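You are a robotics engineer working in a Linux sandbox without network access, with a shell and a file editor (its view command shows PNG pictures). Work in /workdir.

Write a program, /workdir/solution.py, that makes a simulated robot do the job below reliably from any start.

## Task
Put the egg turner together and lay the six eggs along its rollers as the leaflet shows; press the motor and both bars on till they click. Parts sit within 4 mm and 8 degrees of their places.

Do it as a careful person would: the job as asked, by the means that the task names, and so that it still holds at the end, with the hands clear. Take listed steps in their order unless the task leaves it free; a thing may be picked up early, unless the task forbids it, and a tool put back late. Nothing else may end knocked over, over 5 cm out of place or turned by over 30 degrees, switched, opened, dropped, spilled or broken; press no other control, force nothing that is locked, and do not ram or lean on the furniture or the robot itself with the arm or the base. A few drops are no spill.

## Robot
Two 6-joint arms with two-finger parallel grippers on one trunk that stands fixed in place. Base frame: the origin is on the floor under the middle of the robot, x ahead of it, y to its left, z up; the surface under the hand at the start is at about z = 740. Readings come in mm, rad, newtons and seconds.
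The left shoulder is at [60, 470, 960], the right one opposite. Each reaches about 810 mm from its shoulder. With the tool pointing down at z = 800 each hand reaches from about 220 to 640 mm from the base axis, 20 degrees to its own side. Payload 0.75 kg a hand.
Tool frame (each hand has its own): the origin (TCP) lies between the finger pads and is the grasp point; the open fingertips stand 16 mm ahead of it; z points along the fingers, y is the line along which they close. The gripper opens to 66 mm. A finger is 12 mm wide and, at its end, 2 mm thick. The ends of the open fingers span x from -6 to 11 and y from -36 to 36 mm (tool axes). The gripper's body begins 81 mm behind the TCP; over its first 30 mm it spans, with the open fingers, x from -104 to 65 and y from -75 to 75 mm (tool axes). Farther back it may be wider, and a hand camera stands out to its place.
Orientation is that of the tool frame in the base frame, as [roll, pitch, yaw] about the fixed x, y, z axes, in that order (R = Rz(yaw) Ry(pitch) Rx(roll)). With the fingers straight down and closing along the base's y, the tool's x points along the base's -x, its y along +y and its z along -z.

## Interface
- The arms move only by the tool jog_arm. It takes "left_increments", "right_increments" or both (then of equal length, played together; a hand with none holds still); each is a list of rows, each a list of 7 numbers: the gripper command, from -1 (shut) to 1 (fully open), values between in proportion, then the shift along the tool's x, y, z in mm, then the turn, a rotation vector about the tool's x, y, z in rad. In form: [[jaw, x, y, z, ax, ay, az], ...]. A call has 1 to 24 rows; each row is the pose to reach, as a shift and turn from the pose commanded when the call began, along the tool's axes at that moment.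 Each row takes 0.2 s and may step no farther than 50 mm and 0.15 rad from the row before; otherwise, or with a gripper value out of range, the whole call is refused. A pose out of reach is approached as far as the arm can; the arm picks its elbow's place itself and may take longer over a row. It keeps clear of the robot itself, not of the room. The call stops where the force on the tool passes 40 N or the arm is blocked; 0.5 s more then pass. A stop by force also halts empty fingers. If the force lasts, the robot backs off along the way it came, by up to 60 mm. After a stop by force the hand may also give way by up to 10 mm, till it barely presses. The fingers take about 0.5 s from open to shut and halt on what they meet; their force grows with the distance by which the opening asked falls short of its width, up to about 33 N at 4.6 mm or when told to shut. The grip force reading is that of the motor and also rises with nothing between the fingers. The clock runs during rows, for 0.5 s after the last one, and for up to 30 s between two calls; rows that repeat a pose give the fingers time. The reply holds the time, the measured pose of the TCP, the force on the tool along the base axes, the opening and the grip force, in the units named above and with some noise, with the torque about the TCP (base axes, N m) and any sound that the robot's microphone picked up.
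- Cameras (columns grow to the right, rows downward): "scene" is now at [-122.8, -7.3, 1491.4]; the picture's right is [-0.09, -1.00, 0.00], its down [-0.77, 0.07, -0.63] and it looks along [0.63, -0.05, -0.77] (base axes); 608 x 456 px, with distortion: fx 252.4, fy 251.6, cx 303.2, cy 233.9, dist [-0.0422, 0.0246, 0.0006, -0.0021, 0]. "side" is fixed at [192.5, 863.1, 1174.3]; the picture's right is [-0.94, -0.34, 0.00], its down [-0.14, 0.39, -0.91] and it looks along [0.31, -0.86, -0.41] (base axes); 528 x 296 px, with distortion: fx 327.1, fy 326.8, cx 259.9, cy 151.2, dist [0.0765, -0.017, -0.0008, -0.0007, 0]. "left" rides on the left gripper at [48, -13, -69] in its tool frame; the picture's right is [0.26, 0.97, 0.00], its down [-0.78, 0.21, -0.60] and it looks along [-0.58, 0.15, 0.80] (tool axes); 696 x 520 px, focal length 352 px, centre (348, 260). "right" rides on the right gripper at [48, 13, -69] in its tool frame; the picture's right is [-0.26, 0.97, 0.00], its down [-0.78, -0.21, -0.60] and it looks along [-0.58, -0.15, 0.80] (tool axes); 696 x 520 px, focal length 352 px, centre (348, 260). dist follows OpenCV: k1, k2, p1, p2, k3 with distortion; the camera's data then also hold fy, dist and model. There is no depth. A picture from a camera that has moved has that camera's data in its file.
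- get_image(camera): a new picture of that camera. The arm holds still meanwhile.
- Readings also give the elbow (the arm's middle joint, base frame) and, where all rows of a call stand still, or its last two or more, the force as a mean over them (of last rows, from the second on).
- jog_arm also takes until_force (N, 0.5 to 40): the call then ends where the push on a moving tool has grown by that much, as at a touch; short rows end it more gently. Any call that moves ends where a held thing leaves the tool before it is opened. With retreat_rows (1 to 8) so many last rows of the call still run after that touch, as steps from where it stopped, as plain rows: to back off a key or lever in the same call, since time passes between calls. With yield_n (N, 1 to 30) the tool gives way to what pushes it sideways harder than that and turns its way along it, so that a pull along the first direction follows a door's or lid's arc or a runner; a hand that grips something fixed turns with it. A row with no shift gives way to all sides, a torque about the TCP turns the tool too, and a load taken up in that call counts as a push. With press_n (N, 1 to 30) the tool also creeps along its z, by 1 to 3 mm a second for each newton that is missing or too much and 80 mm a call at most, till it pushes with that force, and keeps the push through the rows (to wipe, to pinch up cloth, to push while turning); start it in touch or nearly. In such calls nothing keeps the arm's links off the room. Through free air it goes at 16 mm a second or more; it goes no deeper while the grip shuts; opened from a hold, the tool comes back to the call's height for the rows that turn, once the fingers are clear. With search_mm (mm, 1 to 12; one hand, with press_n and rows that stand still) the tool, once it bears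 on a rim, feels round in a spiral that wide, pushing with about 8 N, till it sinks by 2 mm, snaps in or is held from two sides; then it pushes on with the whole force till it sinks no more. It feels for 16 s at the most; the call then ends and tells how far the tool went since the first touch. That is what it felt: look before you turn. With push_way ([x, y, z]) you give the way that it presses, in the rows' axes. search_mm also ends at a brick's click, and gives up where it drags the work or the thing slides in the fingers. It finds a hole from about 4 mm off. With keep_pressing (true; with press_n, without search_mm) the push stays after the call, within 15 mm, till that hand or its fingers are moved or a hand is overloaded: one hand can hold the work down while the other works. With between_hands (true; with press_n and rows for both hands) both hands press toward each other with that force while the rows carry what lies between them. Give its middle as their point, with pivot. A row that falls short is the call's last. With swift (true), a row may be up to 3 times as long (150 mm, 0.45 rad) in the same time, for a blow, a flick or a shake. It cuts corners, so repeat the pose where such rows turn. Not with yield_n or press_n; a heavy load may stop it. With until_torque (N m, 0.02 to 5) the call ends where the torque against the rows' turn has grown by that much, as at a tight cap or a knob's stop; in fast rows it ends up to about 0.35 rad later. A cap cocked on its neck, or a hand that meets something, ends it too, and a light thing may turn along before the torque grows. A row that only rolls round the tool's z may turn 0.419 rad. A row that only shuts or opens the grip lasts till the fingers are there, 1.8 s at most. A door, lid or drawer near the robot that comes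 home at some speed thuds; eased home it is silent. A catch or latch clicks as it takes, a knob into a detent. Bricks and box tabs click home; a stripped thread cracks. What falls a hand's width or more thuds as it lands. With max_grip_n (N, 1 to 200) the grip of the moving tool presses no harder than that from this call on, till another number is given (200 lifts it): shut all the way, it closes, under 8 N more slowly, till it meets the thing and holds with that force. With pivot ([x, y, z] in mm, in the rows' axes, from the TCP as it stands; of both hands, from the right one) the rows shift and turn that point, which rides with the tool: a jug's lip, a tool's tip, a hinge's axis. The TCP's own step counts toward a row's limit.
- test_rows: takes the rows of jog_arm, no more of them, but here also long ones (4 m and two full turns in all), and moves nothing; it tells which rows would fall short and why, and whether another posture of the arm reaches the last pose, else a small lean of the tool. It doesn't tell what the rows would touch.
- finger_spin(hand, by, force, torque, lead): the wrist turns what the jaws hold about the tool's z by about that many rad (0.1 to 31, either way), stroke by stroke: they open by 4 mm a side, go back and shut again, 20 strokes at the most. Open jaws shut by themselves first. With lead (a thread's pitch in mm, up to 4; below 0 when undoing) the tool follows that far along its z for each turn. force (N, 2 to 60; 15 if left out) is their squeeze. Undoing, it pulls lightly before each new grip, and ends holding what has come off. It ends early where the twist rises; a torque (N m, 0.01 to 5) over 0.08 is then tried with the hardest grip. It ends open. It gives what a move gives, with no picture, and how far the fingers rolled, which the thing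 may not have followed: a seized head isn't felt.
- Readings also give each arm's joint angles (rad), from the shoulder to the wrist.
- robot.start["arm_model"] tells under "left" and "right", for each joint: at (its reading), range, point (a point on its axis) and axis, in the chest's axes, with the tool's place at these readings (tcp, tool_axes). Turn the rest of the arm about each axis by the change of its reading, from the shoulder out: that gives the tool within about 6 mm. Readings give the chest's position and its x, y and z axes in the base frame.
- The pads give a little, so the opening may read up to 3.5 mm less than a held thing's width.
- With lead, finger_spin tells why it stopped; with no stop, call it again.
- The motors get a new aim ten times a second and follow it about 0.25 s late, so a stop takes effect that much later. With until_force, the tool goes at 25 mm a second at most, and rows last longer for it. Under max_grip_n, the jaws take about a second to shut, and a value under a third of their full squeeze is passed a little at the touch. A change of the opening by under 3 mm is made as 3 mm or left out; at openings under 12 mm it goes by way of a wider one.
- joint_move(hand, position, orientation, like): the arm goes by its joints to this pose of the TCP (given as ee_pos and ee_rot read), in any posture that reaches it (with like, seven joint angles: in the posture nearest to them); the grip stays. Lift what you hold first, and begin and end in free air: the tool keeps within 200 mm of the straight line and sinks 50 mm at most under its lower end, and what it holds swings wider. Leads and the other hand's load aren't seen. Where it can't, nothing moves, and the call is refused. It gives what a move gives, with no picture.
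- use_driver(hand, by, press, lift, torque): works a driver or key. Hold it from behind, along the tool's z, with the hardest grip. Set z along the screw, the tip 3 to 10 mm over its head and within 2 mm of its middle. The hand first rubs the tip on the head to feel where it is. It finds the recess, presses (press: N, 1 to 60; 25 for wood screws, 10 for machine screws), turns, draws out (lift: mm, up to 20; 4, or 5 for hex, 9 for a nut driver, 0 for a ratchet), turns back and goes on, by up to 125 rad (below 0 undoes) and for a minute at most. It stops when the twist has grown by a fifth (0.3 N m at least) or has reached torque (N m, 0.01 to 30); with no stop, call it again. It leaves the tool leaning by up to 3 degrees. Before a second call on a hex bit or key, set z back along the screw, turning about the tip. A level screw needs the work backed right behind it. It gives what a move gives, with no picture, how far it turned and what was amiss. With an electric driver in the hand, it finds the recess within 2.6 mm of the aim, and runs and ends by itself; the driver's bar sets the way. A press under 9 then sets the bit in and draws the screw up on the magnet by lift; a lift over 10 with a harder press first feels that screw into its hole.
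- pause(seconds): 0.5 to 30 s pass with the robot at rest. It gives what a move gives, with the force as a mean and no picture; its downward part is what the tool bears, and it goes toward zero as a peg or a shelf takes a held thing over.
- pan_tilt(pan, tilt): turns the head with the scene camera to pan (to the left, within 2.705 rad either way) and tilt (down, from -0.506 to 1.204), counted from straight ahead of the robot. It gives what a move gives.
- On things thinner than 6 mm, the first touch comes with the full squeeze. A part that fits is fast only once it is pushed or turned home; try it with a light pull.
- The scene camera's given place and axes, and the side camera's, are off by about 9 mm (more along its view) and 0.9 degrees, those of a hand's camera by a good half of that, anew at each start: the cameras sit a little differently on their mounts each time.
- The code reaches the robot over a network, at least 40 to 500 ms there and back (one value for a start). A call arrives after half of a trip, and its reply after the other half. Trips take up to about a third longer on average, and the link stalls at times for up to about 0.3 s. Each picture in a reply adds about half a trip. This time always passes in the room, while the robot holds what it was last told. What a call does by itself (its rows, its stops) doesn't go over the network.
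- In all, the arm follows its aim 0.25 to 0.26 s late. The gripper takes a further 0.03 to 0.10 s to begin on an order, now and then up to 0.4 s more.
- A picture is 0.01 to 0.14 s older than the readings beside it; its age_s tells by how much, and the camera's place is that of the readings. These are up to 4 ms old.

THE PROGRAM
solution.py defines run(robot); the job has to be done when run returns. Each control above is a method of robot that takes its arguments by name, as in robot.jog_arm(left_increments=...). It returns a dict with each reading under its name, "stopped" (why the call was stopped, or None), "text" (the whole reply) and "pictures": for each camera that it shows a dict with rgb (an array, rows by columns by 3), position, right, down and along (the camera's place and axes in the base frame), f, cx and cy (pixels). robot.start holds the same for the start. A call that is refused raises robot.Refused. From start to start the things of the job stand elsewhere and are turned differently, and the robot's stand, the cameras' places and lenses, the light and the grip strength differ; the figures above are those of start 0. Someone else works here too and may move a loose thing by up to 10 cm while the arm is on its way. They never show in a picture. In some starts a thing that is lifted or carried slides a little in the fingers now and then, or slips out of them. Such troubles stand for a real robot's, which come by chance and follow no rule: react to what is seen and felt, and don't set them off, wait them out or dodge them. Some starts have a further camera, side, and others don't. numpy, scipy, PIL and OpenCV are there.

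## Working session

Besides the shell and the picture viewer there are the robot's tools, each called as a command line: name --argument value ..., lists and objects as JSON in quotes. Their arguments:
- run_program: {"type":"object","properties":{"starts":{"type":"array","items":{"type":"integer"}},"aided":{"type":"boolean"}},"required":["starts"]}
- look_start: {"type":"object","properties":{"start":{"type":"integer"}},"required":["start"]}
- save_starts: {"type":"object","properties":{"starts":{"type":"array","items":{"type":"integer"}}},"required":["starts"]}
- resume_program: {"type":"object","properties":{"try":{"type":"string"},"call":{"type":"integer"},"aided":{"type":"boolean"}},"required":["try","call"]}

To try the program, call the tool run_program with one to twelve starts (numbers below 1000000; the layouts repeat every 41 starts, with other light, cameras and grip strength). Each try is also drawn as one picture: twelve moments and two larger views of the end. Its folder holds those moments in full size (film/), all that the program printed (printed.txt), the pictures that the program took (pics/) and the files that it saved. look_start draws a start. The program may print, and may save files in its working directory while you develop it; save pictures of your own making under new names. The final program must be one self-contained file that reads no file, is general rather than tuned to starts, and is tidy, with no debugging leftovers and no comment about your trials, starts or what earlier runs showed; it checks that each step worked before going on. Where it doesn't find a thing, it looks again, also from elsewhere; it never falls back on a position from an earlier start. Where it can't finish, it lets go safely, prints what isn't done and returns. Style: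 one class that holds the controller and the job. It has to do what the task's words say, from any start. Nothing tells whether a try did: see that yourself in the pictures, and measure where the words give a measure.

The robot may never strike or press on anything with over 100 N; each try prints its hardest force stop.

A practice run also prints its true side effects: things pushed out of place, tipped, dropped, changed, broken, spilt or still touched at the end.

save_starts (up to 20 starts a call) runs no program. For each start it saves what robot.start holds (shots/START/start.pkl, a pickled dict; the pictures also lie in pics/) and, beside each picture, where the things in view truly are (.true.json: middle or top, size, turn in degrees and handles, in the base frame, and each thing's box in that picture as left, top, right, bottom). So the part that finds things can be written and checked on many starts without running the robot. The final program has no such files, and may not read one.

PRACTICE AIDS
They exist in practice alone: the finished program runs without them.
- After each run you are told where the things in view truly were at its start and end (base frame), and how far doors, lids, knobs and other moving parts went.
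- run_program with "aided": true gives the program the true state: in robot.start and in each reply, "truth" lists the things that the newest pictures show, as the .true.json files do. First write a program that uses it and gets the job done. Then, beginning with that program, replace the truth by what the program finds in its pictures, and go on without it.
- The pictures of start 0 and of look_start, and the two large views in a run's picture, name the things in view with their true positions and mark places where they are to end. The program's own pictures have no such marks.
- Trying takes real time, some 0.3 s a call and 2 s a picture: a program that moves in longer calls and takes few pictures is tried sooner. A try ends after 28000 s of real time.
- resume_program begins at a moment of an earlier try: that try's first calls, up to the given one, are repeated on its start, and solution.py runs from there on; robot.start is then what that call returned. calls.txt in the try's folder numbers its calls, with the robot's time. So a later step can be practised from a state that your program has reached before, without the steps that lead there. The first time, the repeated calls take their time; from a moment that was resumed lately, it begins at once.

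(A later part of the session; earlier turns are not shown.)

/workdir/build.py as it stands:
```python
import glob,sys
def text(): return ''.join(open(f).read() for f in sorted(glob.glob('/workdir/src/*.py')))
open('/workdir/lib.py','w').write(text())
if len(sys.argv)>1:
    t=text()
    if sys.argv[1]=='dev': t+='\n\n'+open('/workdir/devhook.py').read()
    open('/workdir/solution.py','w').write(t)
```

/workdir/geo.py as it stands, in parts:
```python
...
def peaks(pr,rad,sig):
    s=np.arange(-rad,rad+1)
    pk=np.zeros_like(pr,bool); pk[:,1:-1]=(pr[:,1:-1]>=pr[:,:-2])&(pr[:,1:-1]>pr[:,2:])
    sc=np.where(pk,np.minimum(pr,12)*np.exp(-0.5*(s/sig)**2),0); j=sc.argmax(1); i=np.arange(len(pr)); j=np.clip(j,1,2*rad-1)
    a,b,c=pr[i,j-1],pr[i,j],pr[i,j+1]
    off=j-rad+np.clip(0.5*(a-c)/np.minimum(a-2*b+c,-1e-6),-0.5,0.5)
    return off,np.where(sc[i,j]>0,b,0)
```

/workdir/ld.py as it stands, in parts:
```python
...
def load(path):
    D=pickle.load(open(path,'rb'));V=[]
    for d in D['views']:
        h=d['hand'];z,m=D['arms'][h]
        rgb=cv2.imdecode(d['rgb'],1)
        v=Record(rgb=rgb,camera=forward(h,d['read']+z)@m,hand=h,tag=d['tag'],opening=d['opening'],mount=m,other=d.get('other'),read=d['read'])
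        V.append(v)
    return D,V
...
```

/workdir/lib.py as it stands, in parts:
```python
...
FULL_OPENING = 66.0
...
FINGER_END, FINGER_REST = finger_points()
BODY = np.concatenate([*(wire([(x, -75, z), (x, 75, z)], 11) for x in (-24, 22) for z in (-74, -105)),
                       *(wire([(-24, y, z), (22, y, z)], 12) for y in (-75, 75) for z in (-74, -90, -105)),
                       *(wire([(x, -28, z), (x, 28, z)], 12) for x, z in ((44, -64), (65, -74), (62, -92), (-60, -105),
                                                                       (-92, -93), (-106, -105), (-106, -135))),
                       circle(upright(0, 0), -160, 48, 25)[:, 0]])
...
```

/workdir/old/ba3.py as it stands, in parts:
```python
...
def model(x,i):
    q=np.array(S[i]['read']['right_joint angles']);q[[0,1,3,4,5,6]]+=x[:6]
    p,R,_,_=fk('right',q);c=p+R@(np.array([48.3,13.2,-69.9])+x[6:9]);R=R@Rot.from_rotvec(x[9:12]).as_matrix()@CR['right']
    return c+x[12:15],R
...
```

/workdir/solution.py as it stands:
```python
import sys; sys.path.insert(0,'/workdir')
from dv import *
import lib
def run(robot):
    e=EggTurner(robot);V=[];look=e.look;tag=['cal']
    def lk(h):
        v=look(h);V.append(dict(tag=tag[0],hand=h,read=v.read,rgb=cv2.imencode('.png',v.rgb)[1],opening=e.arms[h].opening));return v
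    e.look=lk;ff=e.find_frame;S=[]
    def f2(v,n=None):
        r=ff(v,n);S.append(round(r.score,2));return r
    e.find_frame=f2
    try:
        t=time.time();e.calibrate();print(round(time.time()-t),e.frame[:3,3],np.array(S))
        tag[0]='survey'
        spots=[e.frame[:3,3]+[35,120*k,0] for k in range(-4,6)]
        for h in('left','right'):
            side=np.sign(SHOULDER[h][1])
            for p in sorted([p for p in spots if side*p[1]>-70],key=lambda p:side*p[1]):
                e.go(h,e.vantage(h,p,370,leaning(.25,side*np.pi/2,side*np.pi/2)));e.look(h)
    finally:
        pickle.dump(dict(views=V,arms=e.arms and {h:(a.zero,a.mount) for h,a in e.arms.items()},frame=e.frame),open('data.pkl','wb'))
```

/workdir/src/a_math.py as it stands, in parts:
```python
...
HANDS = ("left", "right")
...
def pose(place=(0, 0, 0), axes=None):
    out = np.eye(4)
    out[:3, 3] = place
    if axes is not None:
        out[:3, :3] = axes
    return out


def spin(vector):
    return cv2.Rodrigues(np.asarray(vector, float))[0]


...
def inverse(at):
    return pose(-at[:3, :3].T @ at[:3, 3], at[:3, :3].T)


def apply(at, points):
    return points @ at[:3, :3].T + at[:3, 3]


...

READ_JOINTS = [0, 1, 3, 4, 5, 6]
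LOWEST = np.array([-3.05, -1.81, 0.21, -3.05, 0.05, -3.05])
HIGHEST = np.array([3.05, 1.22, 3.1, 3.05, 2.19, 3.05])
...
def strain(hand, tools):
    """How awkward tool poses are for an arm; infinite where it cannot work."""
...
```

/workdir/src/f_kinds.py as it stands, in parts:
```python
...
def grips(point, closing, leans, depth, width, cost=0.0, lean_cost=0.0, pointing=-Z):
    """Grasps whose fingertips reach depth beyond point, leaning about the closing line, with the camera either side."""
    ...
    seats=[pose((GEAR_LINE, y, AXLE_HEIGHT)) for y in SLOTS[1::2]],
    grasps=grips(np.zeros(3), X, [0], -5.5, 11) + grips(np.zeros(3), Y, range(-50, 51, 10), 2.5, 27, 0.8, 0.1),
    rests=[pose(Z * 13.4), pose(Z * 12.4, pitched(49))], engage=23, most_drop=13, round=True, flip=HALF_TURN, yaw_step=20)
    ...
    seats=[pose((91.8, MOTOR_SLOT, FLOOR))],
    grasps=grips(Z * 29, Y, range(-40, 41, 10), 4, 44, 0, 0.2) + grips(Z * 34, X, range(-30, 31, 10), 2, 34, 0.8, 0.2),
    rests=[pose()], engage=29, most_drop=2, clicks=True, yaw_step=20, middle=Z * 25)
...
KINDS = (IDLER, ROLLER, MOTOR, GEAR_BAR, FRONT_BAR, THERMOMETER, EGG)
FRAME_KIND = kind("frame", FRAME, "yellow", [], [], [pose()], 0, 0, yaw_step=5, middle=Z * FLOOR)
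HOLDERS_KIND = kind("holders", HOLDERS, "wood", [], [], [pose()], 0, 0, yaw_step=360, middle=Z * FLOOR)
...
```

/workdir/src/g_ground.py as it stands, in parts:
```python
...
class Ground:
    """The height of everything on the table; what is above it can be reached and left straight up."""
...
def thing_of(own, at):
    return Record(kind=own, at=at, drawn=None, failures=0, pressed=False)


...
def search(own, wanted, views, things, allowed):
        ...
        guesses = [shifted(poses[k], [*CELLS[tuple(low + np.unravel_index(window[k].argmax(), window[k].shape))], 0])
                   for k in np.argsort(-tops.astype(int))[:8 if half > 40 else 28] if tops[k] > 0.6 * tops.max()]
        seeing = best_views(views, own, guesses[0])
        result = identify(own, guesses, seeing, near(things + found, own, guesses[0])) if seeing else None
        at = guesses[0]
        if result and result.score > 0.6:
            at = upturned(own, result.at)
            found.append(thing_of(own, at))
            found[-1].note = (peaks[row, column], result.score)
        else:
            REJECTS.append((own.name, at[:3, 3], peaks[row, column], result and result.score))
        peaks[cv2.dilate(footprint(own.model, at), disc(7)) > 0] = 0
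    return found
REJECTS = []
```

```bash
cd /workdir && python - <<'E'
import re
p='src/a_math.py';s=open(p).read();s=s.replace("READ_JOINTS = [0, 1, 3, 4, 5, 6]\n","");open(p,'w').write(s)
p='src/g_ground.py';s=open(p).read()
s=s.replace('''            found[-1].note = (peaks[row, column], result.score)
        else:
            REJECTS.append((own.name, at[:3, 3], peaks[row, column], result and result.score))
''','').replace("REJECTS = []\n","")
s=s.replace("return Record(kind=own, at=at, drawn=None, failures=0, pressed=False)","return Record(kind=own, at=at, drawn=None, seat=None, pressed=False, tried=np.zeros(len(own.grasps)))")
open(p,'w').write(s)
p='src/f_kinds.py';s=open(p).read()
s=s.replace('''grasps=grips(np.zeros(3), X, [0], -5.5, 11) + grips(np.zeros(3), Y, range(-50, 51, 10), 2.5, 27, 0.8, 0.1),''',
'''grasps=grips(np.zeros(3), X, [0], -6, 11) + grips(np.zeros(3), X, [0], -9, 11, 0.8)
    + grips(np.zeros(3), Y, range(-50, 51, 10), 2.5, 27, 0.8, 0.1),''')
open(p,'w').write(s)
E
cat > src/h_plan.py <<'E'


# ---------------------------------------------------------------- planning moves

MOST_TILT, MOST_SIDE_TILT = np.radians([53, 38])
MARGINS = ((4, 8, 0.0), (2, 8, 0.7), (1, 4, 2.5), (0, 2, 8.0))  # beside the fingertips, beside the rest, cost
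FEASIBLE = 60.0


def headroom(ground, tools, openings, close, wide):
    """How far each tool pose must rise for the gripper to clear the ground."""
    lifts = [ground.lift(tools, BODY, wide) + wide]
    for side in (-1, 1):
        moved = tools.copy()
        moved[:, :3, 3] += tools[:, :3, 1] * np.reshape(side * openings / 2, (-1, 1))
        lifts.append(ground.lift(moved, FINGER_END * [1, side, 1], close) + 0.3 * close)
        lifts.append(ground.lift(moved, FINGER_REST * [1, side, 1], wide) + wide / 2)
    return np.max(lifts, 0)


def approaches(own, at, hand, ground, grasps, lifts=(0, 0)):
    """For each grasp the best way to have the tool at a part: cost, tool pose, opening, and lift within lifts."""
    tools = ((at @ own.turns)[:, None] @ np.array([grasp.at for grasp in grasps])).reshape(-1, 4, 4)
    widths = np.tile([grasp.width for grasp in grasps], len(own.turns))
    tilt, aside = np.arccos(np.clip(-tools[:, 2, 2], -1, 1)), np.arcsin(np.minimum(np.abs(tools[:, 2, 1]), 1))
    awkward = strain(hand, tools) + (tilt / 0.6) ** 2 + (aside / 0.4) ** 2
    live = np.nonzero(np.isfinite(awkward) & (tilt < MOST_TILT) & (aside < MOST_SIDE_TILT))[0]
    best = np.tile([np.inf, 0, 0], (len(tools), 1))
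    for close, wide, penalty in MARGINS:
        beaten = best[:, 0].reshape(len(own.turns), -1).min(0)
        live = live[awkward[live] + penalty < beaten[live % len(grasps)]]
        if len(live):
            opening = (widths[live] + 2 * close + 4) / np.cos(aside[live]) + 10 * np.tan(aside[live])
            opening = np.minimum(opening, FULL_OPENING)
            lift = np.max([headroom(ground, tools[live], gap, close, wide) for gap in (opening, widths[live])], 0)
            lift = np.maximum(lift, lifts[0])
            cost = awkward[live] + penalty + (lift / (lifts[1] + 1)) ** 2 * (lifts[1] > 0) + 10 * np.maximum(lift - lifts[1], 0)
            better = cost < best[live, 0]
            best[live[better]] = np.c_[cost, opening, lift][better]
    chosen = best[:, 0].reshape(len(own.turns), -1).argmin(0) * len(grasps) + np.arange(len(grasps))
    return [Record(cost=best[k, 0], tool=tools[k], opening=best[k, 1], lift=best[k, 2]) for k in chosen]


def best_move(thing, goal, ground, hands=HANDS, start=None):
    """The cheapest way for one hand to take a thing and set it down at a goal."""
    own, moves = thing.kind, []
    for hand in hands:
        picks = approaches(own, thing.at if start is None else start, hand, ground, own.grasps)
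        able = [k for k, pick in enumerate(picks) if pick.cost < FEASIBLE] or [0]
        places = approaches(own, goal, hand, ground, [own.grasps[k] for k in able], (own.least_drop, own.most_drop))
        moves += [Record(cost=picks[k].cost + place.cost + own.grasps[k].cost + thing.tried[k],
                         hand=hand, thing=thing, goal=goal, grasp=k, pick=picks[k], place=place) for k, place in zip(able, places)]
    return min(moves, key=lambda move: move.cost)


def free_spots(own, ground, holders):
    """Poses in which a part can be put down in front of the frame, with room all round."""
    yaws = [0] if abs(own.rests[0][2, 0]) > 0.99 else np.radians([0, 45, 90, 135])
    spots = np.array([holders @ pose((x, y, 0), spin(Z * yaw)) @ own.rests[0]
                      for x in (-190, -155) for y in range(-240, 241, 60) for yaw in yaws])
    body = own.model.corners[::3]
    inside = np.array([apply(inverse(holders) @ spot, body)[:, 0].min() > -215 for spot in spots])
    return spots[inside & (ground.lift(spots, body, 8) < 4)]


def plan(own, things, frame, holders, tall):
    """The next move toward filling the seats of a kind: straight there, on from a filled seat, or to a free spot."""
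    mine = [thing for thing in things if thing.kind is own]
    grounds = {id(thing): Ground(tall, [other for other in things if other is not thing]) for thing in mine}
    loose = [thing for thing in mine if thing.seat is None]
    goals = [frame @ seat for k, seat in enumerate(own.seats) if all(thing.seat != k for thing in mine)]

    def cheapest(moves):
        return min(moves, key=lambda move: move.cost, default=Record(cost=np.inf))

    best = cheapest(best_move(thing, goal, grounds[id(thing)]) for thing in loose for goal in goals)
    for seated in (thing for thing in mine if thing.seat is not None and best.cost > 9):
        ground = grounds[id(seated)]
        move = cheapest(best_move(seated, goal, ground) for goal in goals)
        others = [other for other in things if other is not seated]
        move.cost += 3 + cheapest(best_move(thing, seated.at, Ground(tall, [other for other in others if other is not thing]))
                                  for thing in loose).cost
        best = cheapest([best, move])
    for thing in (thing for thing in loose if best.cost > 12):
        ground = grounds[id(thing)]
        for spot in free_spots(own, ground, holders):
            move = best_move(thing, spot, ground)
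            if move.cost + 6 < best.cost:
                move.cost += 6 + cheapest(best_move(thing, goal, ground, start=spot) for goal in goals).cost
                best = cheapest([best, move])
    return best if best.cost < FEASIBLE else None
E
python build.py; cat > pt.py <<'E'
from dv import *
import sys,lib
ALL={k.name:k for k in (*KINDS,FRAME_KIND,HOLDERS_KIND)}
def desc(t): return 't%d/%d'%(np.degrees(np.arccos(-t[2,2])),np.degrees(np.arcsin(abs(t[2,1]))))
def sim(things,tall):
    frame,holders=things[0].at,things[1].at
    for own in KINDS:
        for n in range(14):
            if sum(t.kind is own and t.seat is not None for t in things)==len(own.seats): break
            t0=time.time();m=plan(own,things,frame,holders,tall)
            if m is None: print('  ',own.name,'NONE',[t.at[:3,3].round() for t in things if t.kind is own and t.seat is None]);break
            seat=[k for k,s in enumerate(own.seats) if np.allclose(frame@s,m.goal)]
            print('   %s %s%s %s->%s g%d c%.1f pick[%.1f %s o%d] place[%.1f %s o%d l%.1f] %.1fs'%(own.name[:5],m.hand[0],'*' if m.thing.seat is not None else '',m.thing.at[:2,3].round(),seat or m.goal[:2,3].round(),m.grasp,m.cost,m.pick.cost,desc(m.pick.tool),m.pick.opening,m.place.cost,desc(m.place.tool),m.place.opening,m.place.lift,time.time()-t0))
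            m.thing.at=m.goal;m.thing.seat=seat[0] if seat else None
if __name__=='__main__':
  for s in sys.argv[1:]:
    T,tall=pickle.load(open(f'v/scene{s}.pkl','rb'));things=[thing_of(ALL[n],a) for n,a in T]
    print('start',s,things[0].at[:3,3]);sim(things,tall)
E
python pt.py 0 7
```

```text
start 0 [471.58  -3.33 740.  ]
   idler l [556. 423.]->[2] g0 c0.3 pick[0.0 t0/0 o23] place[0.3 t14/0 o23 l4.7] 0.4s
   idler l [610. 411.]->[1] g1 c1.1 pick[0.0 t0/0 o23] place[1.1 t29/0 o23 l6.6] 0.1s
   idler l [655. 325.]->[ 279. -180.] g1 c7.8 pick[0.2 t7/0 o23] place[1.0 t30/0 o23 l0.5] 1.6s
   idler r [ 279. -180.]->[0] g1 c0.6 pick[0.0 t0/0 o23] place[0.6 t22/0 o23 l5.6] 0.1s
   rolle l [450. 297.]->[3] g1 c0.1 pick[0.0 t0/0 o40] place[0.0 t0/0 o40 l0.5] 0.5s
   rolle l [450. 249.]->[2] g1 c0.2 pick[0.0 t0/0 o40] place[0.2 t7/7 o41 l0.5] 0.2s
   rolle l [449. 200.]->[1] g2 c0.6 pick[0.1 t0/0 o40] place[0.2 t7/7 o41 l0.5] 0.1s
   rolle l [449. 345.]->[0] g9 c2.1 pick[0.5 t16/7 o41] place[1.0 t21/14 o44 l3.5] 0.1s
   motor r [ 330. -458.]->[0] g6 c0.4 pick[0.1 t11/0 o56] place[0.3 t10/0 o56 l0.5] 0.0s
   wide  r [311.  -1.]->[0] g31 c2.1 pick[0.4 t20/1 o42] place[1.3 t19/0 o42 l0.5] 0.0s
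   narro l [273. 316.]->[0] g6 c0.3 pick[0.1 t10/0 o28] place[0.1 t10/0 o28 l0.5] 0.1s
   therm r [ 387. -302.]->[284.  60.] g0 c6.9 pick[0.0 t4/1 o52] place[0.0 t0/0 o52 l0.5] 0.9s
   therm l [284.  60.]->[0] g5 c0.9 pick[0.3 t19/0 o52] place[0.5 t20/0 o52 l4.9] 0.1s
   egg r [ 533. -466.]->[3] g11 c0.0 pick[0.0 t0/0 o52] place[0.0 t0/0 o52 l1.5] 0.7s
   egg r [ 528. -340.]->[0] g8 c0.2 pick[0.1 t9/0 o52] place[0.1 t10/0 o52 l1.5] 0.5s
   egg r [ 471. -207.]->[4] g9 c0.3 pick[0.1 t9/0 o52] place[0.1 t10/0 o52 l1.5] 0.4s
   egg r [ 692. -374.]->[1] g6 c1.8 pick[1.1 t25/14 o56] place[0.5 t19/0 o52 l1.5] 0.2s
   egg r [ 637. -292.]->[5] g8 c3.2 pick[0.7 t18/14 o56] place[2.4 t12/7 o49 l3.6] 0.1s
   egg l* [414.  67.]->[2] g11 c7.7 pick[0.0 t0/0 o52] place[0.0 t0/0 o52 l1.5] 0.3s
   egg r [ 674. -177.]->[5] g6 c4.6 pick[2.9 t27/22 o56] place[1.6 t21/7 o49 l4.3] 0.1s
start 7 [475.62 101.48 740.  ]
   idler l [654. 183.]->[2] g0 c0.7 pick[0.7 t22/1 o23] place[0.1 t0/0 o23 l3.2] 0.3s
   idler l [323. 237.]->[1] g13 c3.3 pick[1.6 t41/4 o39] place[0.9 t10/0 o39 l12.6] 0.2s
   idler l [630. 485.]->[0] g9 c3.5 pick[0.6 t22/9 o41] place[2.0 t29/0 o35 l10.0] 0.1s
   rolle l [452. 352.]->[1] g1 c0.1 pick[0.0 t0/0 o40] place[0.0 t0/0 o40 l0.5] 0.5s
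   rolle l [452. 448.]->[2] g1 c0.1 pick[0.0 t0/0 o40] place[0.0 t0/0 o40 l0.5] 0.3s
   rolle l [452. 399.]->[3] g1 c0.1 pick[0.0 t0/0 o40] place[0.0 t0/0 o40 l0.5] 0.1s
   rolle l [452. 303.]->[0] g1 c0.2 pick[0.0 t0/0 o40] place[0.2 t7/7 o41 l0.5] 0.1s
   motor NONE [array([ 387., -366.,  741.])]
   wide  l [287.  91.]->[0] g7 c0.2 pick[0.1 t9/0 o42] place[0.1 t10/0 o42 l0.5] 0.1s
   narro l [313. 419.]->[0] g6 c0.3 pick[0.2 t9/0 o28] place[0.1 t10/0 o28 l0.5] 0.1s
   therm l [406. -86.]->[0] g4 c0.9 pick[0.4 t19/2 o52] place[0.5 t20/0 o52 l4.9] 0.1s
   egg l [320. -93.]->[3] g12 c0.4 pick[0.2 t12/7 o53] place[0.1 t10/0 o52 l1.5] 0.6s
   egg r [ 480. -333.]->[0] g4 c3.7 pick[1.1 t30/7 o53] place[2.3 t30/7 o53 l5.6] 0.5s
   egg l* [483.  60.]->[4] g10 c6.9 pick[0.0 t0/0 o52] place[0.0 t0/0 o52 l1.5] 0.7s
   egg r [ 428. -234.]->[0] g4 c3.8 pick[1.2 t31/7 o53] place[2.3 t30/7 o53 l5.6] 0.3s
   egg l* [417.  59.]->[1] g11 c5.2 pick[0.7 t0/0 o48] place[0.0 t0/0 o52 l1.5] 1.0s
   egg r [ 510. -114.]->[3] g8 c1.4 pick[0.5 t13/7 o53] place[0.9 t12/7 o53 l4.5] 0.2s
   egg l* [417.  59.]->[2] g11 c9.1 pick[0.7 t0/0 o48] place[0.0 t0/0 o52 l1.5] 0.9s
   egg r [ 652. -228.]->[3] g10 c5.4 pick[1.4 t22/22 o60] place[4.0 t14/14 o50 l5.9] 0.1s
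   egg l* [417.  59.]->[5] g11 c10.6 pick[0.7 t0/0 o48] place[0.0 t0/0 o52 l1.5] 0.5s
   egg r [620. -88.]->[3] g8 c6.9 pick[5.9 t31/29 o58] place[0.9 t12/7 o53 l4.5] 0.1s
```

```bash
cd /workdir && python - <<'E'
p='src/h_plan.py';s=open(p).read()
a=s.index("    best = cheapest(best_move(thing, goal, grounds");b=s.index("    for thing in (thing for thing in loose if best.cost > 12)")
s=s[:a]+'''    options = [cheapest(best_move(thing, goal, grounds[id(thing)]) for thing in loose) for goal in goals]
    for seated in (thing for thing in mine if thing.seat is not None and max(move.cost for move in options) > 6):
        rest = [other for other in things if other is not seated]
        refill = cheapest(best_move(thing, seated.at, Ground(tall, [other for other in rest if other is not thing]))
                          for thing in loose)
        for k, goal in enumerate(goals):
            move = best_move(seated, goal, grounds[id(seated)])
            move.cost += 4 + refill.cost
            options[k] = cheapest([options[k], move])
    best = max((move for move in options if move.cost < 10), key=lambda move: move.cost, default=cheapest(options))
'''+s[b:]
s=s.replace("for thing in (thing for thing in loose if best.cost > 12):","for thing in loose if best.cost >= 10 else ():")
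s=s.replace('''"""The next move toward filling the seats of a kind: straight there, on from a filled seat, or to a free spot."""''','''"""The next move toward filling a kind's seats, hardest first: straight there, from a filled seat, or by a free spot."""''')
open(p,'w').write(s)
p='src/f_kinds.py';s=open(p).read()
s=s.replace('''grasps=grips(Z * 29, Y, range(-40, 41, 10), 4, 44, 0, 0.2) + grips(Z * 34, X, range(-30, 31, 10), 2, 34, 0.8, 0.2),''',
'''grasps=[grasp for lean in (-50, -45, *range(-40, 41, 10), 45, 50)
            for grasp in grips(np.array([lean / 8, 0, 29 + abs(lean) / 8]), Y, [lean], 4, 44, 0, 0.2)
            + grips(np.array([0, -lean / 5, 35 + abs(lean) / 25]), X, [lean], 2, 34, 0.8, 0.2)],''')
open(p,'w').write(s)
E
python build.py; python pt.py 7 4 9 14 19 26 29 2 15 | cut -c1-110
```

```text
start 7 [475.62 101.48 740.  ]
   idler l [654. 183.]->[0] g0 c1.1 pick[0.7 t22/1 o23] place[0.4 t14/0 o23 l4.7] 0.4s
   idler l [323. 237.]->[1] g13 c3.3 pick[1.6 t41/4 o39] place[0.9 t10/0 o39 l12.6] 0.2s
   idler l [630. 485.]->[2] g9 c3.6 pick[0.6 t22/9 o41] place[2.0 t29/0 o35 l10.0] 0.1s
   rolle l [452. 352.]->[0] g1 c0.2 pick[0.0 t0/0 o40] place[0.2 t7/7 o41 l0.5] 0.5s
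   rolle l [452. 448.]->[1] g1 c0.1 pick[0.0 t0/0 o40] place[0.0 t0/0 o40 l0.5] 0.3s
   rolle l [452. 399.]->[2] g1 c0.1 pick[0.0 t0/0 o40] place[0.0 t0/0 o40 l0.5] 0.2s
   rolle l [452. 303.]->[3] g1 c0.1 pick[0.0 t0/0 o40] place[0.0 t0/0 o40 l0.5] 0.1s
   motor NONE [array([ 387., -366.,  741.])]
   wide  l [287.  91.]->[0] g7 c0.2 pick[0.1 t9/0 o42] place[0.1 t10/0 o42 l0.5] 0.1s
   narro l [313. 419.]->[0] g6 c0.3 pick[0.2 t9/0 o28] place[0.1 t10/0 o28 l0.5] 0.1s
   therm l [406. -86.]->[0] g4 c0.9 pick[0.4 t19/2 o52] place[0.5 t20/0 o52 l4.9] 0.1s
   egg l [320. -93.]->[0] g12 c1.4 pick[0.2 t12/7 o53] place[1.1 t12/7 o53 l4.5] 0.7s
   egg l* [483.  60.]->[2] g10 c7.9 pick[0.0 t0/0 o52] place[0.2 t0/0 o52 l1.5] 0.8s
   egg r [ 480. -333.]->[0] g4 c3.7 pick[1.1 t30/7 o53] place[2.3 t30/7 o53 l5.6] 0.8s
   egg l* [483.  60.]->[1] g10 c7.9 pick[0.0 t0/0 o52] place[0.1 t0/0 o52 l1.5] 0.8s
   egg r [ 428. -234.]->[0] g4 c3.8 pick[1.2 t31/7 o53] place[2.3 t30/7 o53 l5.6] 0.9s
   egg r [ 510. -114.]->[3] g8 c1.4 pick[0.5 t13/7 o53] place[0.9 t12/7 o53 l4.5] 1.0s
   egg l* [417.  59.]->[4] g10 c9.4 pick[0.0 t0/0 o52] place[0.0 t0/0 o52 l1.5] 0.8s
   egg r [ 652. -228.]->[3] g10 c5.4 pick[1.4 t22/22 o60] place[4.0 t14/14 o50 l5.9] 0.8s
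   egg l* [417.  59.]->[5] g11 c11.6 pick[0.7 t0/0 o48] place[0.0 t0/0 o52 l1.5] 1.1s
   egg r [620. -88.]->[3] g8 c6.9 pick[5.9 t31/29 o58] place[0.9 t12/7 o53 l4.5] 0.7s
start 4 [466.62 -99.09 740.  ]
   idler l [581. 319.]->[2] g1 c2.2 pick[0.0 t0/0 o23] place[2.2 t37/0 o23 l7.5] 0.3s
   idler l [646. 143.]->[313.  21.] g2 c7.9 pick[1.1 t30/4 o23] place[0.0 t0/0 o23 l0.5] 1.6s
   idler r [313.  21.]->[1] g0 c0.1 pick[0.0 t0/0 o23] place[0.1 t7/0 o23 l4.0] 0.2s
   idler r* [525. -85.]->[0] g2 c18.7 pick[3.3 t7/0 o17] place[0.0 t0/0 o23 l0.5] 0.4s
   idler r [625. -18.]->[1] g1 c10.6 pick[10.4 t45/0 o15] place[0.1 t7/0 o23 l4.0] 0.4s
   rolle r [442. 104.]->[0] g9 c2.4 pick[1.6 t26/22 o47] place[0.2 t14/0 o40 l0.5] 0.4s
   rolle l [442. 153.]->[1] g8 c2.6 pick[0.2 t14/0 o40] place[1.8 t26/22 o47 l0.5] 0.2s
   rolle l [442. 373.]->[2] g8 c1.2 pick[0.2 t15/0 o40] place[0.4 t16/7 o41 l0.5] 0.1s
   rolle l [442. 201.]->[3] g3 c0.5 pick[0.0 t0/0 o40] place[0.2 t7/7 o41 l0.5] 0.1s
   motor r [ 400. -279.]->[0] g25 c0.2 pick[0.1 t1/0 o56] place[0.0 t0/0 o56 l0.5] 0.1s
   wide  r [ 287. -102.]->[0] g6 c0.2 pick[0.1 t10/0 o42] place[0.1 t10/0 o42 l0.5] 0.1s
   narro l [312. 200.]->[0] g13 c0.9 pick[0.4 t20/0 o28] place[0.4 t19/0 o28 l0.5] 0.1s
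   therm r [ 293. -449.]->[0] g7 c2.2 pick[0.8 t29/1 o52] place[1.4 t30/0 o52 l11.9] 0.1s
   egg r [ 549. -370.]->[2] g9 c0.3 pick[0.1 t10/0 o52] place[0.1 t10/0 o52 l1.5] 0.7s
   egg r [ 476. -549.]->[0] g11 c0.0 pick[0.0 t0/0 o52] place[0.0 t0/0 o52 l1.5] 0.5s
   egg r [ 317. -356.]->[1] g11 c0.1 pick[0.1 t0/0 o52] place[0.0 t0/0 o52 l1.5] 0.4s
   egg r [ 637. -271.]->[5] g13 c0.3 pick[0.1 t8/0 o52] place[0.2 t10/0 o52 l1.5] 0.2s
   egg r [ 637. -191.]->[4] g13 c1.0 pick[0.8 t17/14 o56] place[0.1 t10/0 o52 l1.5] 0.1s
   egg NONE [array([ 773., -382.,  756.])]
start 9 [416.94 -51.62 740.  ]
   idler l [291. 327.]->[0] g1 c3.7 pick[0.9 t30/0 o23] place[2.7 t45/0 o23 l8.5] 0.4s
   idler l [614. 175.]->[1] g20 c3.7 pick[0.4 t17/5 o40] place[2.5 t30/7 o36 l12.9] 0.2s
   idler l [598.  75.]->[2] g9 c3.3 pick[0.8 t31/0 o39] place[1.6 t29/0 o39 l12.5] 0.1s
   rolle l [413. 396.]->[0] g8 c2.3 pick[0.2 t14/0 o40] place[1.5 t21/14 o44 l0.5] 0.5s
   rolle l [396. 246.]->[1] g3 c1.0 pick[0.0 t0/0 o40] place[0.6 t14/14 o44 l0.5] 0.3s
   rolle l [395. 200.]->[2] g1 c0.2 pick[0.0 t0/0 o40] place[0.2 t7/7 o41 l0.5] 0.2s
   rolle l [395. 151.]->[3] g1 c0.1 pick[0.0 t0/0 o40] place[0.0 t0/0 o40 l0.5] 0.1s
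   motor r [ 333. -313.]->[0] g25 c0.1 pick[0.1 t1/0 o56] place[0.0 t0/0 o56 l0.5] 0.0s
   wide  r [265. -71.]->[0] g29 c0.6 pick[0.1 t10/0 o42] place[0.1 t10/0 o42 l0.5] 0.1s
   narro l [226. 214.]->[0] g8 c0.1 pick[0.1 t0/0 o28] place[0.0 t0/0 o28 l0.5] 0.1s
   therm r [ 426. -237.]->[0] g7 c2.5 pick[0.7 t29/0 o52] place[1.7 t30/0 o52 l11.9] 0.1s
   egg r [ 598. -368.]->[2] g8 c0.3 pick[0.1 t9/0 o52] place[0.1 t10/0 o52 l1.5] 0.7s
   egg r [ 516. -388.]->[0] g11 c0.0 pick[0.0 t1/0 o52] place[0.0 t0/0 o52 l1.5] 0.6s
   egg r [ 249. -255.]->[1] g11 c0.1 pick[0.1 t0/0 o52] place[0.0 t0/0 o52 l1.5] 0.5s
   egg r [ 623. -200.]->[5] g11 c0.7 pick[0.6 t15/14 o56] place[0.0 t0/0 o52 l1.5] 0.2s
   egg r [ 264. -475.]->[4] g13 c0.4 pick[0.3 t10/0 o52] place[0.1 t10/0 o52 l1.5] 0.1s
   egg r [588. -20.]->[3] g18 c3.3 pick[1.3 t37/0 o52] place[1.5 t40/0 o52 l2.3] 0.1s
start 14 [462.94   3.25 740.  ]
   idler l [567. 382.]->[0] g0 c2.6 pick[0.0 t1/1 o23] place[2.6 t45/0 o23 l8.5] 0.4s
   idler l [647. 369.]->[1] g0 c0.9 pick[0.2 t15/0 o23] place[0.7 t22/0 o23 l5.6] 0.2s
   idler l [640. 244.]->[2] g0 c0.4 pick[0.2 t15/1 o23] place[0.2 t7/0 o23 l4.0] 0.1s
   rolle l [438. 206.]->[0] g8 c1.3 pick[0.2 t14/0 o40] place[0.5 t16/7 o41 l0.5] 0.5s
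   rolle l [438. 302.]->[1] g3 c0.5 pick[0.0 t0/0 o40] place[0.2 t7/7 o41 l0.5] 0.3s
   rolle l [418. 487.]->[2] g1 c0.1 pick[0.0 t0/0 o40] place[0.0 t0/0 o40 l0.5] 0.1s
   rolle l [438. 255.]->[3] g1 c0.1 pick[0.0 t0/0 o40] place[0.0 t0/0 o40 l0.5] 0.1s
   motor r [ 309. -171.]->[0] g21 c0.8 pick[0.2 t9/0 o56] place[0.5 t10/0 o56 l0.5] 0.0s
   wide  l [296.  13.]->[0] g31 c1.4 pick[0.4 t20/0 o42] place[0.6 t19/0 o42 l0.5] 0.1s
   narro l [295. 285.]->[0] g8 c0.1 pick[0.1 t0/0 o28] place[0.0 t0/0 o28 l0.5] 0.1s
   thermometer NONE [array([ 370., -398.,  754.])]
   egg r [ 381. -445.]->[2] g2 c4.6 pick[1.3 t38/0 o52] place[2.8 t40/7 o53 l5.9] 0.7s
   egg r [ 485. -446.]->[5] g6 c1.5 pick[0.3 t20/0 o52] place[1.0 t21/7 o53 l5.1] 0.4s
   egg r [ 698. -376.]->[1] g8 c3.0 pick[2.2 t24/22 o56] place[0.7 t12/7 o53 l4.5] 0.3s
   egg r [ 660. -320.]->[0] g12 c1.9 pick[0.1 t11/0 o52] place[1.8 t12/7 o53 l4.5] 0.2s
   egg r [ 644. -208.]->[4] g12 c1.8 pick[0.7 t17/14 o56] place[1.0 t12/7 o53 l4.5] 0.1s
   egg r [645. -92.]->[3] g10 c13.4 pick[13.4 t30/29 o56] place[0.0 t0/0 o52 l1.5] 1.0s
start 19 [413.46 -51.17 740.  ]
   idler r [367. 144.]->[0] g0 c0.8 pick[0.8 t30/0 o23] place[0.1 t0/0 o23 l3.2] 0.4s
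   idler l [591. 255.]->[1] g0 c0.7 pick[0.0 t2/2 o23] place[0.7 t22/0 o23 l5.6] 0.2s
   idler l [608. 185.]->[2] g13 c1.9 pick[0.1 t11/0 o39] place[1.0 t10/0 o39 l12.6] 0.1s
   rolle l [435. 374.]->[0] g8 c2.1 pick[0.2 t14/0 o40] place[1.3 t21/14 o44 l0.5] 0.4s
   rolle l [392. 200.]->[1] g4 c0.9 pick[0.2 t15/0 o40] place[0.5 t16/7 o41 l0.5] 0.3s
   rolle l [392. 247.]->[2] g1 c0.2 pick[0.0 t0/0 o40] place[0.2 t7/7 o41 l0.5] 0.1s
   rolle l [599.  40.]->[3] g8 c2.5 pick[1.7 t26/22 o47] place[0.2 t14/0 o40 l0.5] 0.1s
   motor r [ 305. -261.]->[0] g25 c0.0 pick[0.0 t0/0 o56] place[0.0 t0/0 o56 l0.5] 0.0s
   wide  r [253. -50.]->[0] g8 c0.1 pick[0.0 t0/0 o42] place[0.1 t0/0 o42 l0.5] 0.0s
   narro l [243. 280.]->[0] g8 c24.2 pick[24.2 t1/1 o22] place[0.0 t0/0 o28 l0.5] 0.5s
   therm r [ 495. -489.]->[0] g7 c3.0 pick[0.8 t28/1 o52] place[2.2 t30/0 o48 l11.3] 0.1s
   egg r [ 354. -251.]->[2] g8 c0.2 pick[0.1 t6/0 o52] place[0.1 t10/0 o52 l1.5] 0.8s
   egg r [ 569. -347.]->[0] g10 c0.0 pick[0.0 t0/0 o52] place[0.0 t0/0 o52 l1.5] 0.6s
   egg r [ 463. -359.]->[1] g11 c0.0 pick[0.0 t0/0 o52] place[0.0 t0/0 o52 l1.5] 0.4s
   egg r [ 357. -451.]->[3] g11 c0.1 pick[0.1 t0/0 o52] place[0.0 t0/0 o52 l1.5] 0.2s
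   egg r [ 350. -378.]->[4] g11 c0.2 pick[0.2 t7/7 o53] place[0.0 t0/0 o52 l1.5] 0.1s
   egg r [ 599. -232.]->[5] g10 c0.2 pick[0.2 t7/7 o53] place[0.0 t0/0 o52 l1.5] 0.1s
start 26 [ 470.2  -100.97  740.  ]
   idler r [ 641. -190.]->[2] g1 c1.1 pick[0.4 t22/1 o23] place[0.6 t22/0 o23 l5.6] 0.3s
   idler l [633. 308.]->[283.  22.] g0 c6.1 pick[0.1 t7/2 o23] place[0.0 t0/0 o23 l0.5] 1.6s
   idler r [283.  22.]->[1] g0 c0.1 pick[0.0 t0/0 o23] place[0.1 t7/0 o23 l4.0] 0.2s
   idler l [493. 199.]->[283.  22.] g0 c6.8 pick[0.7 t0/0 o19] place[0.0 t0/0 o23 l0.5] 1.0s
   idler r [283.  22.]->[0] g0 c0.1 pick[0.0 t0/0 o23] place[0.1 t0/0 o23 l3.2] 0.1s
   rolle r [440.  56.]->[0] g9 c1.2 pick[0.3 t16/7 o41] place[0.2 t14/0 o40 l0.5] 0.4s
   rolle l [436. 379.]->[1] g8 c2.8 pick[0.2 t14/0 o40] place[2.0 t26/22 o47 l0.5] 0.2s
   rolle l [448. 151.]->[2] g8 c1.2 pick[0.2 t14/0 o40] place[0.4 t16/7 o41 l0.5] 0.1s
   rolle l [448. 247.]->[3] g3 c0.5 pick[0.0 t0/0 o40] place[0.2 t7/7 o41 l0.5] 0.1s
   motor r [ 297. -492.]->[0] g25 c0.4 pick[0.4 t0/0 o56] place[0.0 t0/0 o56 l0.5] 0.0s
   wide  r [ 301. -122.]->[0] g6 c0.9 pick[0.8 t10/0 o38] place[0.1 t10/0 o42 l0.5] 0.1s
   narro l [304. 163.]->[0] g13 c0.9 pick[0.4 t20/0 o28] place[0.4 t19/0 o28 l0.5] 0.1s
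   therm r [ 444. -544.]->[0] g7 c2.9 pick[0.8 t28/2 o52] place[2.1 t30/0 o48 l11.3] 0.1s
   egg r [ 397. -303.]->[2] g8 c0.3 pick[0.1 t11/0 o52] place[0.1 t10/0 o52 l1.5] 0.7s
   egg r [ 472. -436.]->[0] g11 c0.0 pick[0.0 t0/0 o52] place[0.0 t0/0 o52 l1.5] 0.5s
   egg r [ 603. -541.]->[1] g10 c0.1 pick[0.0 t1/0 o52] place[0.1 t0/0 o52 l1.5] 0.4s
   egg r [ 630. -452.]->[3] g10 c0.1 pick[0.0 t1/0 o52] place[0.0 t0/0 o52 l1.5] 0.3s
   egg r [ 323. -332.]->[4] g11 c0.1 pick[0.0 t0/0 o52] place[0.0 t0/0 o52 l1.5] 0.2s
   egg r [ 712. -398.]->[5] g13 c1.4 pick[1.2 t17/14 o56] place[0.2 t10/0 o52 l1.5] 0.1s
start 29 [466.45   2.14 740.  ]
   idler l [625. 316.]->[0] g0 c2.8 pick[0.1 t7/1 o23] place[2.8 t45/0 o23 l8.5] 0.5s
   idler l [629. 383.]->[1] g1 c1.1 pick[0.2 t15/0 o23] place[0.9 t22/0 o23 l5.6] 0.2s
   idler l [328. 311.]->[2] g0 c1.2 pick[0.9 t15/1 o19] place[0.3 t7/0 o23 l4.0] 0.1s
   rolle l [442. 204.]->[0] g9 c1.7 pick[0.2 t15/0 o40] place[0.8 t21/14 o44 l0.5] 0.5s
   rolle l [469. 405.]->[1] g2 c0.5 pick[0.0 t0/0 o40] place[0.2 t7/7 o41 l0.5] 0.3s
   rolle l [442. 301.]->[2] g1 c0.1 pick[0.0 t0/0 o40] place[0.0 t0/0 o40 l0.5] 0.2s
   rolle l [442. 253.]->[3] g1 c0.1 pick[0.0 t0/0 o40] place[0.0 t0/0 o40 l0.5] 0.1s
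   motor r [ 381. -183.]->[0] g20 c0.5 pick[0.1 t10/1 o56] place[0.4 t10/0 o56 l0.5] 0.1s
   wide  l [307.  18.]->[0] g31 c2.0 pick[0.7 t21/0 o42] place[0.8 t19/0 o42 l0.5] 0.1s
   narro l [285. 313.]->[0] g100 c7.3 pick[4.6 t9/0 o22] place[0.1 t10/0 o28 l0.5] 0.1s
   therm l [ 314. -194.]->[0] g8 c4.1 pick[1.4 t39/1 o52] place[2.7 t40/0 o48 l11.4] 0.1s
   egg r [ 444. -268.]->[2] g2 c4.4 pick[1.2 t37/0 o52] place[2.6 t40/7 o53 l5.9] 0.7s
   egg r [ 631. -238.]->[5] g7 c1.4 pick[0.3 t17/0 o52] place[1.0 t21/7 o53 l5.1] 0.5s
   egg r [ 470. -399.]->[1] g8 c0.9 pick[0.1 t10/0 o52] place[0.8 t12/7 o53 l4.5] 0.4s
   egg r [ 385. -437.]->[0] g11 c0.4 pick[0.0 t0/0 o52] place[0.4 t7/7 o53 l3.7] 0.3s
   egg r [ 651. -427.]->[4] g10 c0.6 pick[0.2 t7/7 o53] place[0.4 t7/7 o53 l3.7] 0.1s
   egg NONE [array([634., -14., 759.])]
start 2 [470.42  -0.54 740.  ]
   idler l [624. 167.]->[2] g11 c3.1 pick[0.6 t23/7 o40] place[1.7 t19/0 o35 l11.0] 0.3s
   idler l [580. 413.]->[1] g9 c3.0 pick[0.4 t20/4 o39] place[1.7 t29/0 o39 l12.5] 0.3s
   idler l [627.  87.]->[ 281. -180.] g21 c10.4 pick[1.8 t33/0 o39] place[1.1 t30/7 o40 l0.5] 0.8s
   idler r [ 281. -180.]->[0] g1 c0.6 pick[0.0 t0/0 o23] place[0.6 t22/0 o23 l5.6] 0.1s
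   rolle l [487. 472.]->[0] g8 c1.6 pick[0.2 t14/0 o40] place[0.8 t21/14 o44 l0.5] 0.4s
   rolle l [445. 202.]->[1] g2 c0.6 pick[0.1 t0/0 o40] place[0.2 t7/7 o41 l0.5] 0.3s
   rolle l [444. 298.]->[2] g1 c0.2 pick[0.0 t0/0 o40] place[0.2 t7/7 o41 l0.5] 0.2s
   rolle l [444. 251.]->[3] g1 c0.1 pick[0.0 t0/0 o40] place[0.0 t0/0 o40 l0.5] 0.1s
   motor r [ 327. -222.]->[0] g20 c0.6 pick[0.1 t11/0 o56] place[0.5 t10/0 o56 l0.5] 0.0s
   wide  r [298.   9.]->[0] g67 c2.4 pick[0.6 t20/1 o42] place[0.4 t19/0 o42 l0.5] 0.1s
   narro l [298. 292.]->[0] g8 c0.2 pick[0.1 t0/0 o28] place[0.0 t0/0 o28 l0.5] 0.1s
   therm r [ 489. -335.]->[281.  60.] g0 c6.8 pick[0.0 t5/0 o52] place[0.0 t0/0 o52 l0.5] 1.0s
   therm l [281.  60.]->[0] g5 c0.8 pick[0.3 t19/0 o52] place[0.5 t20/0 o52 l4.9] 0.1s
   egg r [ 502. -207.]->[2] g2 c4.3 pick[1.1 t35/0 o52] place[2.7 t40/7 o53 l5.9] 0.8s
   egg r [ 379. -399.]->[5] g6 c1.5 pick[0.3 t19/0 o52] place[1.0 t21/7 o53 l5.1] 0.5s
   egg r [ 467. -402.]->[1] g8 c0.9 pick[0.1 t10/0 o52] place[0.8 t12/7 o53 l4.5] 0.4s
   egg r [ 487. -483.]->[4] g8 c0.3 pick[0.1 t10/0 o52] place[0.1 t10/0 o52 l1.5] 0.2s
   egg r [ 698. -350.]->[3] g14 c1.7 pick[0.5 t19/7 o53] place[1.1 t21/7 o53 l5.1] 0.9s
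   egg r [ 656. -112.]->[ 281. -120.] g19 c9.8 pick[1.6 t38/7 o53] place[1.4 t40/0 o52 l1.5] 1.4s
   egg r [ 281. -120.]->[0] g9 c0.3 pick[0.1 t9/0 o52] place[0.1 t10/0 o52 l1.5] 0.1s
start 15 [460.37 -98.63 740.  ]
   idler r [ 612. -110.]->[0] g10 c3.2 pick[0.7 t19/7 o40] place[1.7 t19/0 o35 l11.0] 0.3s
   idler l [414. 324.]->[2] g0 c1.7 pick[0.0 t1/1 o23] place[1.7 t37/0 o23 l7.5] 0.4s
   idler l [687. 223.]->[305.  21.] g19 c12.0 pick[4.7 t37/19 o38] place[0.3 t19/0 o39 l0.5] 1.5s
   idler r [305.  21.]->[1] g0 c0.1 pick[0.0 t0/0 o23] place[0.1 t7/0 o23 l4.0] 0.1s
   rolle r [435. 103.]->[0] g8 c2.3 pick[1.4 t21/14 o44] place[0.2 t14/0 o40 l0.5] 0.4s
   rolle l [435. 152.]->[1] g8 c2.5 pick[0.2 t15/0 o40] place[1.6 t26/22 o47 l0.5] 0.3s
   rolle l [503. 327.]->[2] g2 c1.2 pick[0.0 t3/0 o40] place[0.8 t14/14 o44 l0.5] 0.2s
   rolle l [435. 199.]->[3] g0 c0.5 pick[0.1 t0/0 o40] place[0.3 t7/7 o41 l0.5] 0.0s
   motor r [ 300. -319.]->[0] g25 c0.1 pick[0.1 t2/0 o56] place[0.0 t0/0 o56 l0.5] 0.0s
   wide  r [ 272. -102.]->[0] g8 c0.1 pick[0.0 t0/0 o42] place[0.1 t0/0 o42 l0.5] 0.1s
   narro l [290. 214.]->[0] g4 c0.9 pick[0.3 t19/1 o28] place[0.4 t19/0 o28 l0.5] 0.1s
   thermometer NONE [array([ 668., -122.,  757.])]
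   egg r [ 454. -435.]->[2] g8 c0.2 pick[0.1 t8/0 o52] place[0.1 t10/0 o52 l1.5] 0.8s
   egg r [ 507. -529.]->[0] g11 c0.0 pick[0.0 t0/0 o52] place[0.0 t0/0 o52 l1.5] 0.5s
   egg r [ 384. -303.]->[1] g11 c0.0 pick[0.0 t0/0 o52] place[0.0 t0/0 o52 l1.5] 0.4s
   egg r [ 595. -353.]->[3] g10 c0.0 pick[0.0 t1/0 o52] place[0.0 t0/0 o52 l1.5] 0.3s
   egg r [ 356. -544.]->[4] g10 c0.1 pick[0.0 t0/0 o52] place[0.0 t0/0 o52 l1.5] 0.1s
   egg r [ 621. -205.]->[5] g9 c0.3 pick[0.2 t9/0 o52] place[0.1 t10/0 o52 l1.5] 0.1s
```

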